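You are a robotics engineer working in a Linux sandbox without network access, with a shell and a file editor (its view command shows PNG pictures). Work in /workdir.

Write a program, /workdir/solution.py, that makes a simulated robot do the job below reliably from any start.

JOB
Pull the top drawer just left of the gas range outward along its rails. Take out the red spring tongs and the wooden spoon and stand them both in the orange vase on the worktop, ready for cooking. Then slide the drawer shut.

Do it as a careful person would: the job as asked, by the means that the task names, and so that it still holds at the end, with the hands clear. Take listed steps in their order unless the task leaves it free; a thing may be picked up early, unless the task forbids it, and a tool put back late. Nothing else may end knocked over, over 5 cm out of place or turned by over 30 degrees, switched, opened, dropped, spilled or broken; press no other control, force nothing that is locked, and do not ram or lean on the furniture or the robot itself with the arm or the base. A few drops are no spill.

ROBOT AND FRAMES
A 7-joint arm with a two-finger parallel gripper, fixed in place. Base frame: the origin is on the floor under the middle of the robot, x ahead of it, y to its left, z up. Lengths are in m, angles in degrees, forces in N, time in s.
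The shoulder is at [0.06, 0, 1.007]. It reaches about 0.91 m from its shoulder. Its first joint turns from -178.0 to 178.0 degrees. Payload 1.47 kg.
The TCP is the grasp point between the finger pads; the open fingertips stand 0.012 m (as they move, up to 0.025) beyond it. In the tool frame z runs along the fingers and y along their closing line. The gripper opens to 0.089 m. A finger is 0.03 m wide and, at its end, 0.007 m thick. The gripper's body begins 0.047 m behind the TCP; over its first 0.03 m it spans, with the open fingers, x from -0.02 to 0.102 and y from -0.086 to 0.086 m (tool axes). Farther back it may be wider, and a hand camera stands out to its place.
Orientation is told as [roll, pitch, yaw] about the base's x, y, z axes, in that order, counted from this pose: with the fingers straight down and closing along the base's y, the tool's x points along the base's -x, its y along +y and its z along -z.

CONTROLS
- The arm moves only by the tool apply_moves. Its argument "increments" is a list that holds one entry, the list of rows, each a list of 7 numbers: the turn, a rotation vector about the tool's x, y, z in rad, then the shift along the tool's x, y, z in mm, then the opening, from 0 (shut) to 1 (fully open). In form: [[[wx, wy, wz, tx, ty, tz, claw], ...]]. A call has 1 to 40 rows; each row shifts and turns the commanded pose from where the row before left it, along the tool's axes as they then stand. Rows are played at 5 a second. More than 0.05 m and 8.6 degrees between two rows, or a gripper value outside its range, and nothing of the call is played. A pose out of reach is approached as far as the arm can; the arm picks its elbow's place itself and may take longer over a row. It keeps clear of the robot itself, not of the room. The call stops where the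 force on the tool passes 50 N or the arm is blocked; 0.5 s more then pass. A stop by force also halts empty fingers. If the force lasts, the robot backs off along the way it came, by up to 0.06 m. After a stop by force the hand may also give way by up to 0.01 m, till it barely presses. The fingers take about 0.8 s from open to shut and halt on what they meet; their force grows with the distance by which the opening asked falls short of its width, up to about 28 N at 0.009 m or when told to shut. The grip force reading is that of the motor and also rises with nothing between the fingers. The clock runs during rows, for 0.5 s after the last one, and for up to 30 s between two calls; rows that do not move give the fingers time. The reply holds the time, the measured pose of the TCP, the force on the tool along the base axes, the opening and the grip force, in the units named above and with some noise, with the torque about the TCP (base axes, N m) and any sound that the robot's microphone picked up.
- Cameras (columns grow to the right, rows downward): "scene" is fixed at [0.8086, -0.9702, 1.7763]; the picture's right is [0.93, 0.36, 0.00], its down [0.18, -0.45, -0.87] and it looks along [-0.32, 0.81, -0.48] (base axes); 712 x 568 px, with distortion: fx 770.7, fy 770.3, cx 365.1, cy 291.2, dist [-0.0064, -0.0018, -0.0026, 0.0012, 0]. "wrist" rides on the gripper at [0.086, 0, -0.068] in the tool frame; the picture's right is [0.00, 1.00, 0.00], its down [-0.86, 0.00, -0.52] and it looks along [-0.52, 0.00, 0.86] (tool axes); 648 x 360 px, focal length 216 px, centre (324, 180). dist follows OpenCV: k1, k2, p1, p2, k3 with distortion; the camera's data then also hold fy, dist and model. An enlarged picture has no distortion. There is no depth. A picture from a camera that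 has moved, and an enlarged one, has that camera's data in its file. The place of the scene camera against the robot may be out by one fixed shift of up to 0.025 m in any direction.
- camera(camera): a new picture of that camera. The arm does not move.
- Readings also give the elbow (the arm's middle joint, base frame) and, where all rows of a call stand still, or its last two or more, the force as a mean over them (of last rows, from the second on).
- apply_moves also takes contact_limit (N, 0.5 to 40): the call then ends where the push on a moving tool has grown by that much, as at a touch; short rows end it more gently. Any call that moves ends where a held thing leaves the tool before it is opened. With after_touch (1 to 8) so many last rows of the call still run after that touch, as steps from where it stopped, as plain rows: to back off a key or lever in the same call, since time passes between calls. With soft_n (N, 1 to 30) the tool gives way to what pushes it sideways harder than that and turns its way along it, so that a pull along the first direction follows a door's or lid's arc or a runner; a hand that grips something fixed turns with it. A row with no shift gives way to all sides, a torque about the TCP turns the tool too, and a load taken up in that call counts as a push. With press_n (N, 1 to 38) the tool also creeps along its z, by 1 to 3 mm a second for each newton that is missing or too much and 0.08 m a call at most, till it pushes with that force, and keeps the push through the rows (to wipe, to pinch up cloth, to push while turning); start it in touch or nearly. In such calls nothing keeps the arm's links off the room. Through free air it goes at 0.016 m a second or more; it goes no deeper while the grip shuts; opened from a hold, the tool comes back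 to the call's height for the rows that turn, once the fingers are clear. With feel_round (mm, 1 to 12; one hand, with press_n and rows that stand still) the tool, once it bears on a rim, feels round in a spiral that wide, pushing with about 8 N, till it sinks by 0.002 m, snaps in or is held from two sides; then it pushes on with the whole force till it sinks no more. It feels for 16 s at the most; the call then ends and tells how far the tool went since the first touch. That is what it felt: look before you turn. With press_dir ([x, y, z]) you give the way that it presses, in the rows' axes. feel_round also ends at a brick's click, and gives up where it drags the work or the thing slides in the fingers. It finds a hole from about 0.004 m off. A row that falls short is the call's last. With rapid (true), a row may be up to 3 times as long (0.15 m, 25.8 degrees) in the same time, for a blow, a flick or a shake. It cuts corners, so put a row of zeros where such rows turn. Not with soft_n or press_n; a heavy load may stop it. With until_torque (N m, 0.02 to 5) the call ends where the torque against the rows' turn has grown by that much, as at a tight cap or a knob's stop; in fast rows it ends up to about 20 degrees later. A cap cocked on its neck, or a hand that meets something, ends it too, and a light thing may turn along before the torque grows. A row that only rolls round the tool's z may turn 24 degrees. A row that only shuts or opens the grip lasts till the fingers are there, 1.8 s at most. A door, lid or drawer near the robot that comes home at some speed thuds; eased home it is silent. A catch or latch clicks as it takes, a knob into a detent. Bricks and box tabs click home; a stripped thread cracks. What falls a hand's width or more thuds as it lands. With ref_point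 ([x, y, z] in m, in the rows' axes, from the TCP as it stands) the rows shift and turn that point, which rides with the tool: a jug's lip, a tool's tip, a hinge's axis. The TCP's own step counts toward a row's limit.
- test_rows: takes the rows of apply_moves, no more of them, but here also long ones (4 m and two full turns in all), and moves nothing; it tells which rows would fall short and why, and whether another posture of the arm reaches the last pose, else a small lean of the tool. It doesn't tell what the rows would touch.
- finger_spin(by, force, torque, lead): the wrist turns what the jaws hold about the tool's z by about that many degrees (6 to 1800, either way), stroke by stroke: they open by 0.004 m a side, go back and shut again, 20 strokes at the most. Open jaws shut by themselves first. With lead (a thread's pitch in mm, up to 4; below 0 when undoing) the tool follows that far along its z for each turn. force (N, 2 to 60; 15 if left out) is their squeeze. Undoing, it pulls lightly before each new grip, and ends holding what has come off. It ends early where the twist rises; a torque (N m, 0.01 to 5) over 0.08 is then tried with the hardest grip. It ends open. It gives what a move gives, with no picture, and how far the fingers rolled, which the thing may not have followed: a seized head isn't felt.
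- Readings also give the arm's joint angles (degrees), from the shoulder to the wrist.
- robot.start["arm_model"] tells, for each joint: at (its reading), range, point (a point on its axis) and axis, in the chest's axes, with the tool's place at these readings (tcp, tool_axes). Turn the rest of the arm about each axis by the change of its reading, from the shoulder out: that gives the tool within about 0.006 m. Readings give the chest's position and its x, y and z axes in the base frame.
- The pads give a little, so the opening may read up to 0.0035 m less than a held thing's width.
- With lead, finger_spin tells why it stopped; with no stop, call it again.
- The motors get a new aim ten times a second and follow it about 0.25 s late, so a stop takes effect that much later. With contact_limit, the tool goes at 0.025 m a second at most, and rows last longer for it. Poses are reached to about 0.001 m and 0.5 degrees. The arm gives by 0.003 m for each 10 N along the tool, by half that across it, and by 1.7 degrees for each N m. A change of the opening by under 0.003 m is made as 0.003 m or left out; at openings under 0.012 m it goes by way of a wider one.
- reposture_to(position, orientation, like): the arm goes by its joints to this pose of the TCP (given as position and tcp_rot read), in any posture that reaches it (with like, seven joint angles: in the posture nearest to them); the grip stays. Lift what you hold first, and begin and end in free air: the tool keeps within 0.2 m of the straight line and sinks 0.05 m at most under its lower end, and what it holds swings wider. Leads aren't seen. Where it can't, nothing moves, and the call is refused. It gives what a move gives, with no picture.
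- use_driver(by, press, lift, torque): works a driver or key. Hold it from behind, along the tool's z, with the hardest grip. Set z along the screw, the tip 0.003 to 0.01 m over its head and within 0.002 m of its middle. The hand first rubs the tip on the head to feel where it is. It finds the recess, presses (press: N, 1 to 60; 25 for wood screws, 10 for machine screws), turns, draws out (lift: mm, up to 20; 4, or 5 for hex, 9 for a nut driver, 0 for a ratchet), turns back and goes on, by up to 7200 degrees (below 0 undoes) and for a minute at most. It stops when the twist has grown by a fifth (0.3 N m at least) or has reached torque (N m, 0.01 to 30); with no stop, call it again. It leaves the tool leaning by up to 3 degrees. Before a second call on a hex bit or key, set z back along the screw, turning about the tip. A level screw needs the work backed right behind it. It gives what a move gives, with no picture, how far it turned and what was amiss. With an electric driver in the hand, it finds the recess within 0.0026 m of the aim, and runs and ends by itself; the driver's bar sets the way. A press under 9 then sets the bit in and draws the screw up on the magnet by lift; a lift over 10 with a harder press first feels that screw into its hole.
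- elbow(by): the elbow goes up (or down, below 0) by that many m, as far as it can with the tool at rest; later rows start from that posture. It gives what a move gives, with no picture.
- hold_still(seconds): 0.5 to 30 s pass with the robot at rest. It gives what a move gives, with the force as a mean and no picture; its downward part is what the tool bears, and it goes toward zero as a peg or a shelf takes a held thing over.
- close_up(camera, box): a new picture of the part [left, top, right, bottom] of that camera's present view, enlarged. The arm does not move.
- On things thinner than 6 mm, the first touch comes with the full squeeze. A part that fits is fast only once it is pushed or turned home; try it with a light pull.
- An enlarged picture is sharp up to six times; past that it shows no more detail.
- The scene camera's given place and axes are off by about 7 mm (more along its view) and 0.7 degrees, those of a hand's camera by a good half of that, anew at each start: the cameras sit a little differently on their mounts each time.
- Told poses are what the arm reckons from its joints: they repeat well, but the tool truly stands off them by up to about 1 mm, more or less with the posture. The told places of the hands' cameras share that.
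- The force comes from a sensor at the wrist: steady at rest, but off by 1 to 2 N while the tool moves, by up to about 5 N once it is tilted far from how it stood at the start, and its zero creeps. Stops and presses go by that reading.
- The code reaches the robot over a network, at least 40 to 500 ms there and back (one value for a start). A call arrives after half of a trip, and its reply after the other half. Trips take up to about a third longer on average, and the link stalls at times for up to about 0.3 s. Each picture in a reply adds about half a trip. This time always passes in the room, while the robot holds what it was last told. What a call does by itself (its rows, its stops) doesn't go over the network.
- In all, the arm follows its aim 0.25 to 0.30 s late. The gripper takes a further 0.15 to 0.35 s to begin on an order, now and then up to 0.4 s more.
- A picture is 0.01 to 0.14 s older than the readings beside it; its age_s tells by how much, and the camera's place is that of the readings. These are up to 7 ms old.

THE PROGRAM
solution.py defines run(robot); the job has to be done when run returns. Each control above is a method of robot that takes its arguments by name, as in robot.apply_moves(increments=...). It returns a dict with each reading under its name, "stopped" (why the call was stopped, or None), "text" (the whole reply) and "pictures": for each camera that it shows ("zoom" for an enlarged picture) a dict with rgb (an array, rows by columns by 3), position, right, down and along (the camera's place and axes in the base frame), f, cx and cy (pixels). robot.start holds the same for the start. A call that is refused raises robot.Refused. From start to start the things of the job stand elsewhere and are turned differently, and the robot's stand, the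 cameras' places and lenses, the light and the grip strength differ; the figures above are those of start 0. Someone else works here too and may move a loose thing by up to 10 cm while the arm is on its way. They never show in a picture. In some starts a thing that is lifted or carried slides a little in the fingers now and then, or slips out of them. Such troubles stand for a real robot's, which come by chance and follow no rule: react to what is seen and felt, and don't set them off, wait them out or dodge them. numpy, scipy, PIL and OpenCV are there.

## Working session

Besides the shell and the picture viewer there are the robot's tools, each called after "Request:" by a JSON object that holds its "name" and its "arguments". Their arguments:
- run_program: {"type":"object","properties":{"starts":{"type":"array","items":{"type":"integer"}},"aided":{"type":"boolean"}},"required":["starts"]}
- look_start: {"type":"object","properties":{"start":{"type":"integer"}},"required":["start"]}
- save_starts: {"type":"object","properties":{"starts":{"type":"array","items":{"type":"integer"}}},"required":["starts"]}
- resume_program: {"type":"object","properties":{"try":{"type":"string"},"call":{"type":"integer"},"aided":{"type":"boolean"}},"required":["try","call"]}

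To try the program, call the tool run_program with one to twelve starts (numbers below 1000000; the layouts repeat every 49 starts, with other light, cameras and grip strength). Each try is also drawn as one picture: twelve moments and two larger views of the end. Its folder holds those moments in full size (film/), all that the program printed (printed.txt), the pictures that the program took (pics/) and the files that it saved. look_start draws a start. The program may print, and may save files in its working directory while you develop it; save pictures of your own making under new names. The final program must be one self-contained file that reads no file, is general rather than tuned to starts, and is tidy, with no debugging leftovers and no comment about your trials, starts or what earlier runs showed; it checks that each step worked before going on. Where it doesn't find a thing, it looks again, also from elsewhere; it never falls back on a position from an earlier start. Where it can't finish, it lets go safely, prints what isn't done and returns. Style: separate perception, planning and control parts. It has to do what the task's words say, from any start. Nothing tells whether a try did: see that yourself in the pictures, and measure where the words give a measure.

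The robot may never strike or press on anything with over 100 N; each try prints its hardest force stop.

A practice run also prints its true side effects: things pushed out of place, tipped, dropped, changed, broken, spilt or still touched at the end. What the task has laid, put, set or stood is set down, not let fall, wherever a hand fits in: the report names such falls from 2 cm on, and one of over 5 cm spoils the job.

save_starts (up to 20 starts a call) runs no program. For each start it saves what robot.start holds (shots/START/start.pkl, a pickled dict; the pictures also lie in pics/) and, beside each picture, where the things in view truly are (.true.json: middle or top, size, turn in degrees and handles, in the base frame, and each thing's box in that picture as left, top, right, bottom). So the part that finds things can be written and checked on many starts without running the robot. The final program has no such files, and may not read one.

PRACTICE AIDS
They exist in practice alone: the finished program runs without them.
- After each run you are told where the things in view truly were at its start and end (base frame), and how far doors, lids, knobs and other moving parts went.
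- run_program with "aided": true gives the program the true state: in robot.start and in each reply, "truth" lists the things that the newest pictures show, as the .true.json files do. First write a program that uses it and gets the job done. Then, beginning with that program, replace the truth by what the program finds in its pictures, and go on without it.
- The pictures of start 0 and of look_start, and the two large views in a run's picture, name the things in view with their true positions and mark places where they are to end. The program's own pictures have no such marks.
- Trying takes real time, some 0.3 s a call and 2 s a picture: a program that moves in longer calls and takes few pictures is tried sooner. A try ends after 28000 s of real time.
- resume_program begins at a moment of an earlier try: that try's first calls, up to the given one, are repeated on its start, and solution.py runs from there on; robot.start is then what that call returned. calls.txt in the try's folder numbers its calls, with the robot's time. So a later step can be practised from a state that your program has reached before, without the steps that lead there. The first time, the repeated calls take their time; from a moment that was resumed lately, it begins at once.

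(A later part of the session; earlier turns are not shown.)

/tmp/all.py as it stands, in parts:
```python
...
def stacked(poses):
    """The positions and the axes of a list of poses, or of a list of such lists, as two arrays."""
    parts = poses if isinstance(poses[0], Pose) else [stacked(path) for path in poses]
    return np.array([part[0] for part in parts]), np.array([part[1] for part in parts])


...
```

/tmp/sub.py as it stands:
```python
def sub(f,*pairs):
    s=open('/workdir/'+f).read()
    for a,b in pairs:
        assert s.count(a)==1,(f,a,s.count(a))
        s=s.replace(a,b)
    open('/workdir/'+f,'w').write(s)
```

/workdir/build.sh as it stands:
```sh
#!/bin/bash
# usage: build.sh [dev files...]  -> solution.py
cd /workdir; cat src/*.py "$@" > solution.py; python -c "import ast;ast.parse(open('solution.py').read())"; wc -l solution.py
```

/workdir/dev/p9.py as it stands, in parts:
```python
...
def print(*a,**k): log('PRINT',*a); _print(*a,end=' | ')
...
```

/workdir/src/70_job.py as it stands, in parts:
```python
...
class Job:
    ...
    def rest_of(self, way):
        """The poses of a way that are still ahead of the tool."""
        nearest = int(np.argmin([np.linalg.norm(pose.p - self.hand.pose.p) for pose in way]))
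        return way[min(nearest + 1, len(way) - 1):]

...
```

```bash
cd /workdir && export OMP_NUM_THREADS=1; python3 - <<'E'
exec(open('/workdir/dev/sub.py').read())
sub('src/70_job.py',
('''        nearest = int(np.argmin([np.linalg.norm(pose.p - self.hand.pose.p) for pose in way]))
''','''        p, R = stacked(way)
        here = self.hand.pose
        nearest = int(np.argmin(np.linalg.norm(p - here.p, axis=1) + 0.07 * np.linalg.norm(R - here.R, axis=(1, 2))))
'''))
E
./build.sh && python3 dev/lint.py; (timeout 560 python3 dev/plan_all.py 0 14 20 26 37 43 > /tmp/d0.txt 2>&1 & timeout 560 python3 dev/plan_all.py 18 24 25 34 41 7 > /tmp/d1.txt 2>&1; wait); cat /tmp/d0.txt /tmp/d1.txt
```

```text
2648 solution.py
long route 33
0 t 3s: stand L205 y-26 t10 c-1 r0 0.8/0.6, hid0.0 | w 12s: stand L200 y0 t-10 c-1 r0 0.9/4.0, hid0.0
14 t 10s: stand L205 y26 t30 c1 r0 3.3/1.2, hid0.0 | w 19s: lay L75 y0 t-20 c-1 r0 4.1/-0.0, stand L200 y0 t-0 c-1 r0 -0.0/1.3, hid0.0
20 t 14s: drag L115 y17 t-30 c-1 r24 4.7/4.7, lay L115 y17 t-20 c-1 r0 1.7/-0.0, stand L205 y-26 t-0 c-1 r0 -0.0/0.6, hid0.0 | w 12s: stand L200 y0 t20 c-1 r0 2.1/0.5, hid0.0
26 t 11s: lay L95 y15 t-30 c-1 r0 3.8/0.0, stand L205 y26 t-0 c1 r0 -0.0/0.5, hid0.0 | w 32s: (wide), lay L35 y0 t-25 c-1 r7 5.0/-0.0, stand L200 y0 t-0 c-1 r0 -0.0/1.5, hid0.0
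37 t 10s: lay L95 y15 t-42 c-1 r24 3.5/0.7, stand L205 y26 t-0 c1 r0 -0.0/0.4, hid0.0 | w 18s: lay L35 y0 t-20 c-1 r0 2.0/-0.0, stand L200 y0 t-0 c-1 r0 -0.0/2.0, hid0.0
43 t 16s: drag L35 y0 t-10 c-1 r0 4.5/4.5, lay L115 y-17 t-30 c-1 r0 1.9/-0.0, stand L195 y25 t-0 c1 r0 -0.0/0.2, hid0.0 | w 47s: drag L35 y0 t-10 c-1 r0 2.9/2.9, drag L55 y0 t-0 c1 r0 2.9/2.9, lay L115 y0 t-0 c-1 r0 1.3/0.0, stand L200 y0 t-0 c-1 r0 -0.0/2.0, hid0.0
18 t 9s: stand L205 y26 t20 c1 r12 1.7/0.0, hid0.0 | w 30s: drag L55 y0 t-0 c1 r0 4.1/4.1, lay L135 y0 t-20 c-1 r0 2.3/0.6, stand L200 y0 t-0 c-1 r0 0.3/1.6, hid0.0
24 t 16s: stand L250 y31 t10 c1 r0 1.5/0.7, hid0.0 | w 33s: drag L75 y0 t-10 c1 r0 1.6/1.6, lay L115 y0 t-0 c-1 r0 1.6/-0.0, stand L200 y0 t-0 c-1 r0 -0.0/0.7, hid0.0
25 t 23s: drag L155 y21 t-20 c-1 r12 1.9/1.9, lay L135 y19 t-10 c-1 r0 1.7/0.1, stand L195 y25 t-20 c1 r0 0.0/0.9, hid0.0 | w 35s: drag L135 y0 t-10 c-1 r0 0.6/0.6, lay L95 y0 t-10 c1 r0 1.8/-0.0, stand L200 y0 t-20 c1 r0 0.0/5.4, hid0.0
34 t 17s: drag L135 y19 t-10 c-1 r24 1.9/1.9, lay L155 y21 t-10 c-1 r0 2.5/-0.0, stand L205 y26 t-0 c-1 r0 -0.0/0.6, hid0.0 | w 42s: drag L35 y0 t-0 c1 r0 3.6/3.6, drag L135 y0 t-10 c-1 r0 0.6/0.6, lay L115 y0 t-0 c-1 r0 1.6/-0.0, stand L200 y0 t-0 c-1 r0 -0.0/0.4, hid0.0
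41 t 8s: stand L205 y-26 t-0 c1 r0 4.7/0.7, hid0.0 | w 28s: drag L55 y0 t10 c1 r0 5.4/5.4, lay L135 y0 t-20 c-1 r0 2.9/-0.0, stand L200 y0 t-0 c-1 r0 -0.0/2.0, hid0.0
7 t 3s: stand L205 y26 t-0 c-1 r12 1.0/0.2, hid0.0 | w 10s: stand L200 y0 t-0 c-1 r0 0.6/1.5, hid0.0
```

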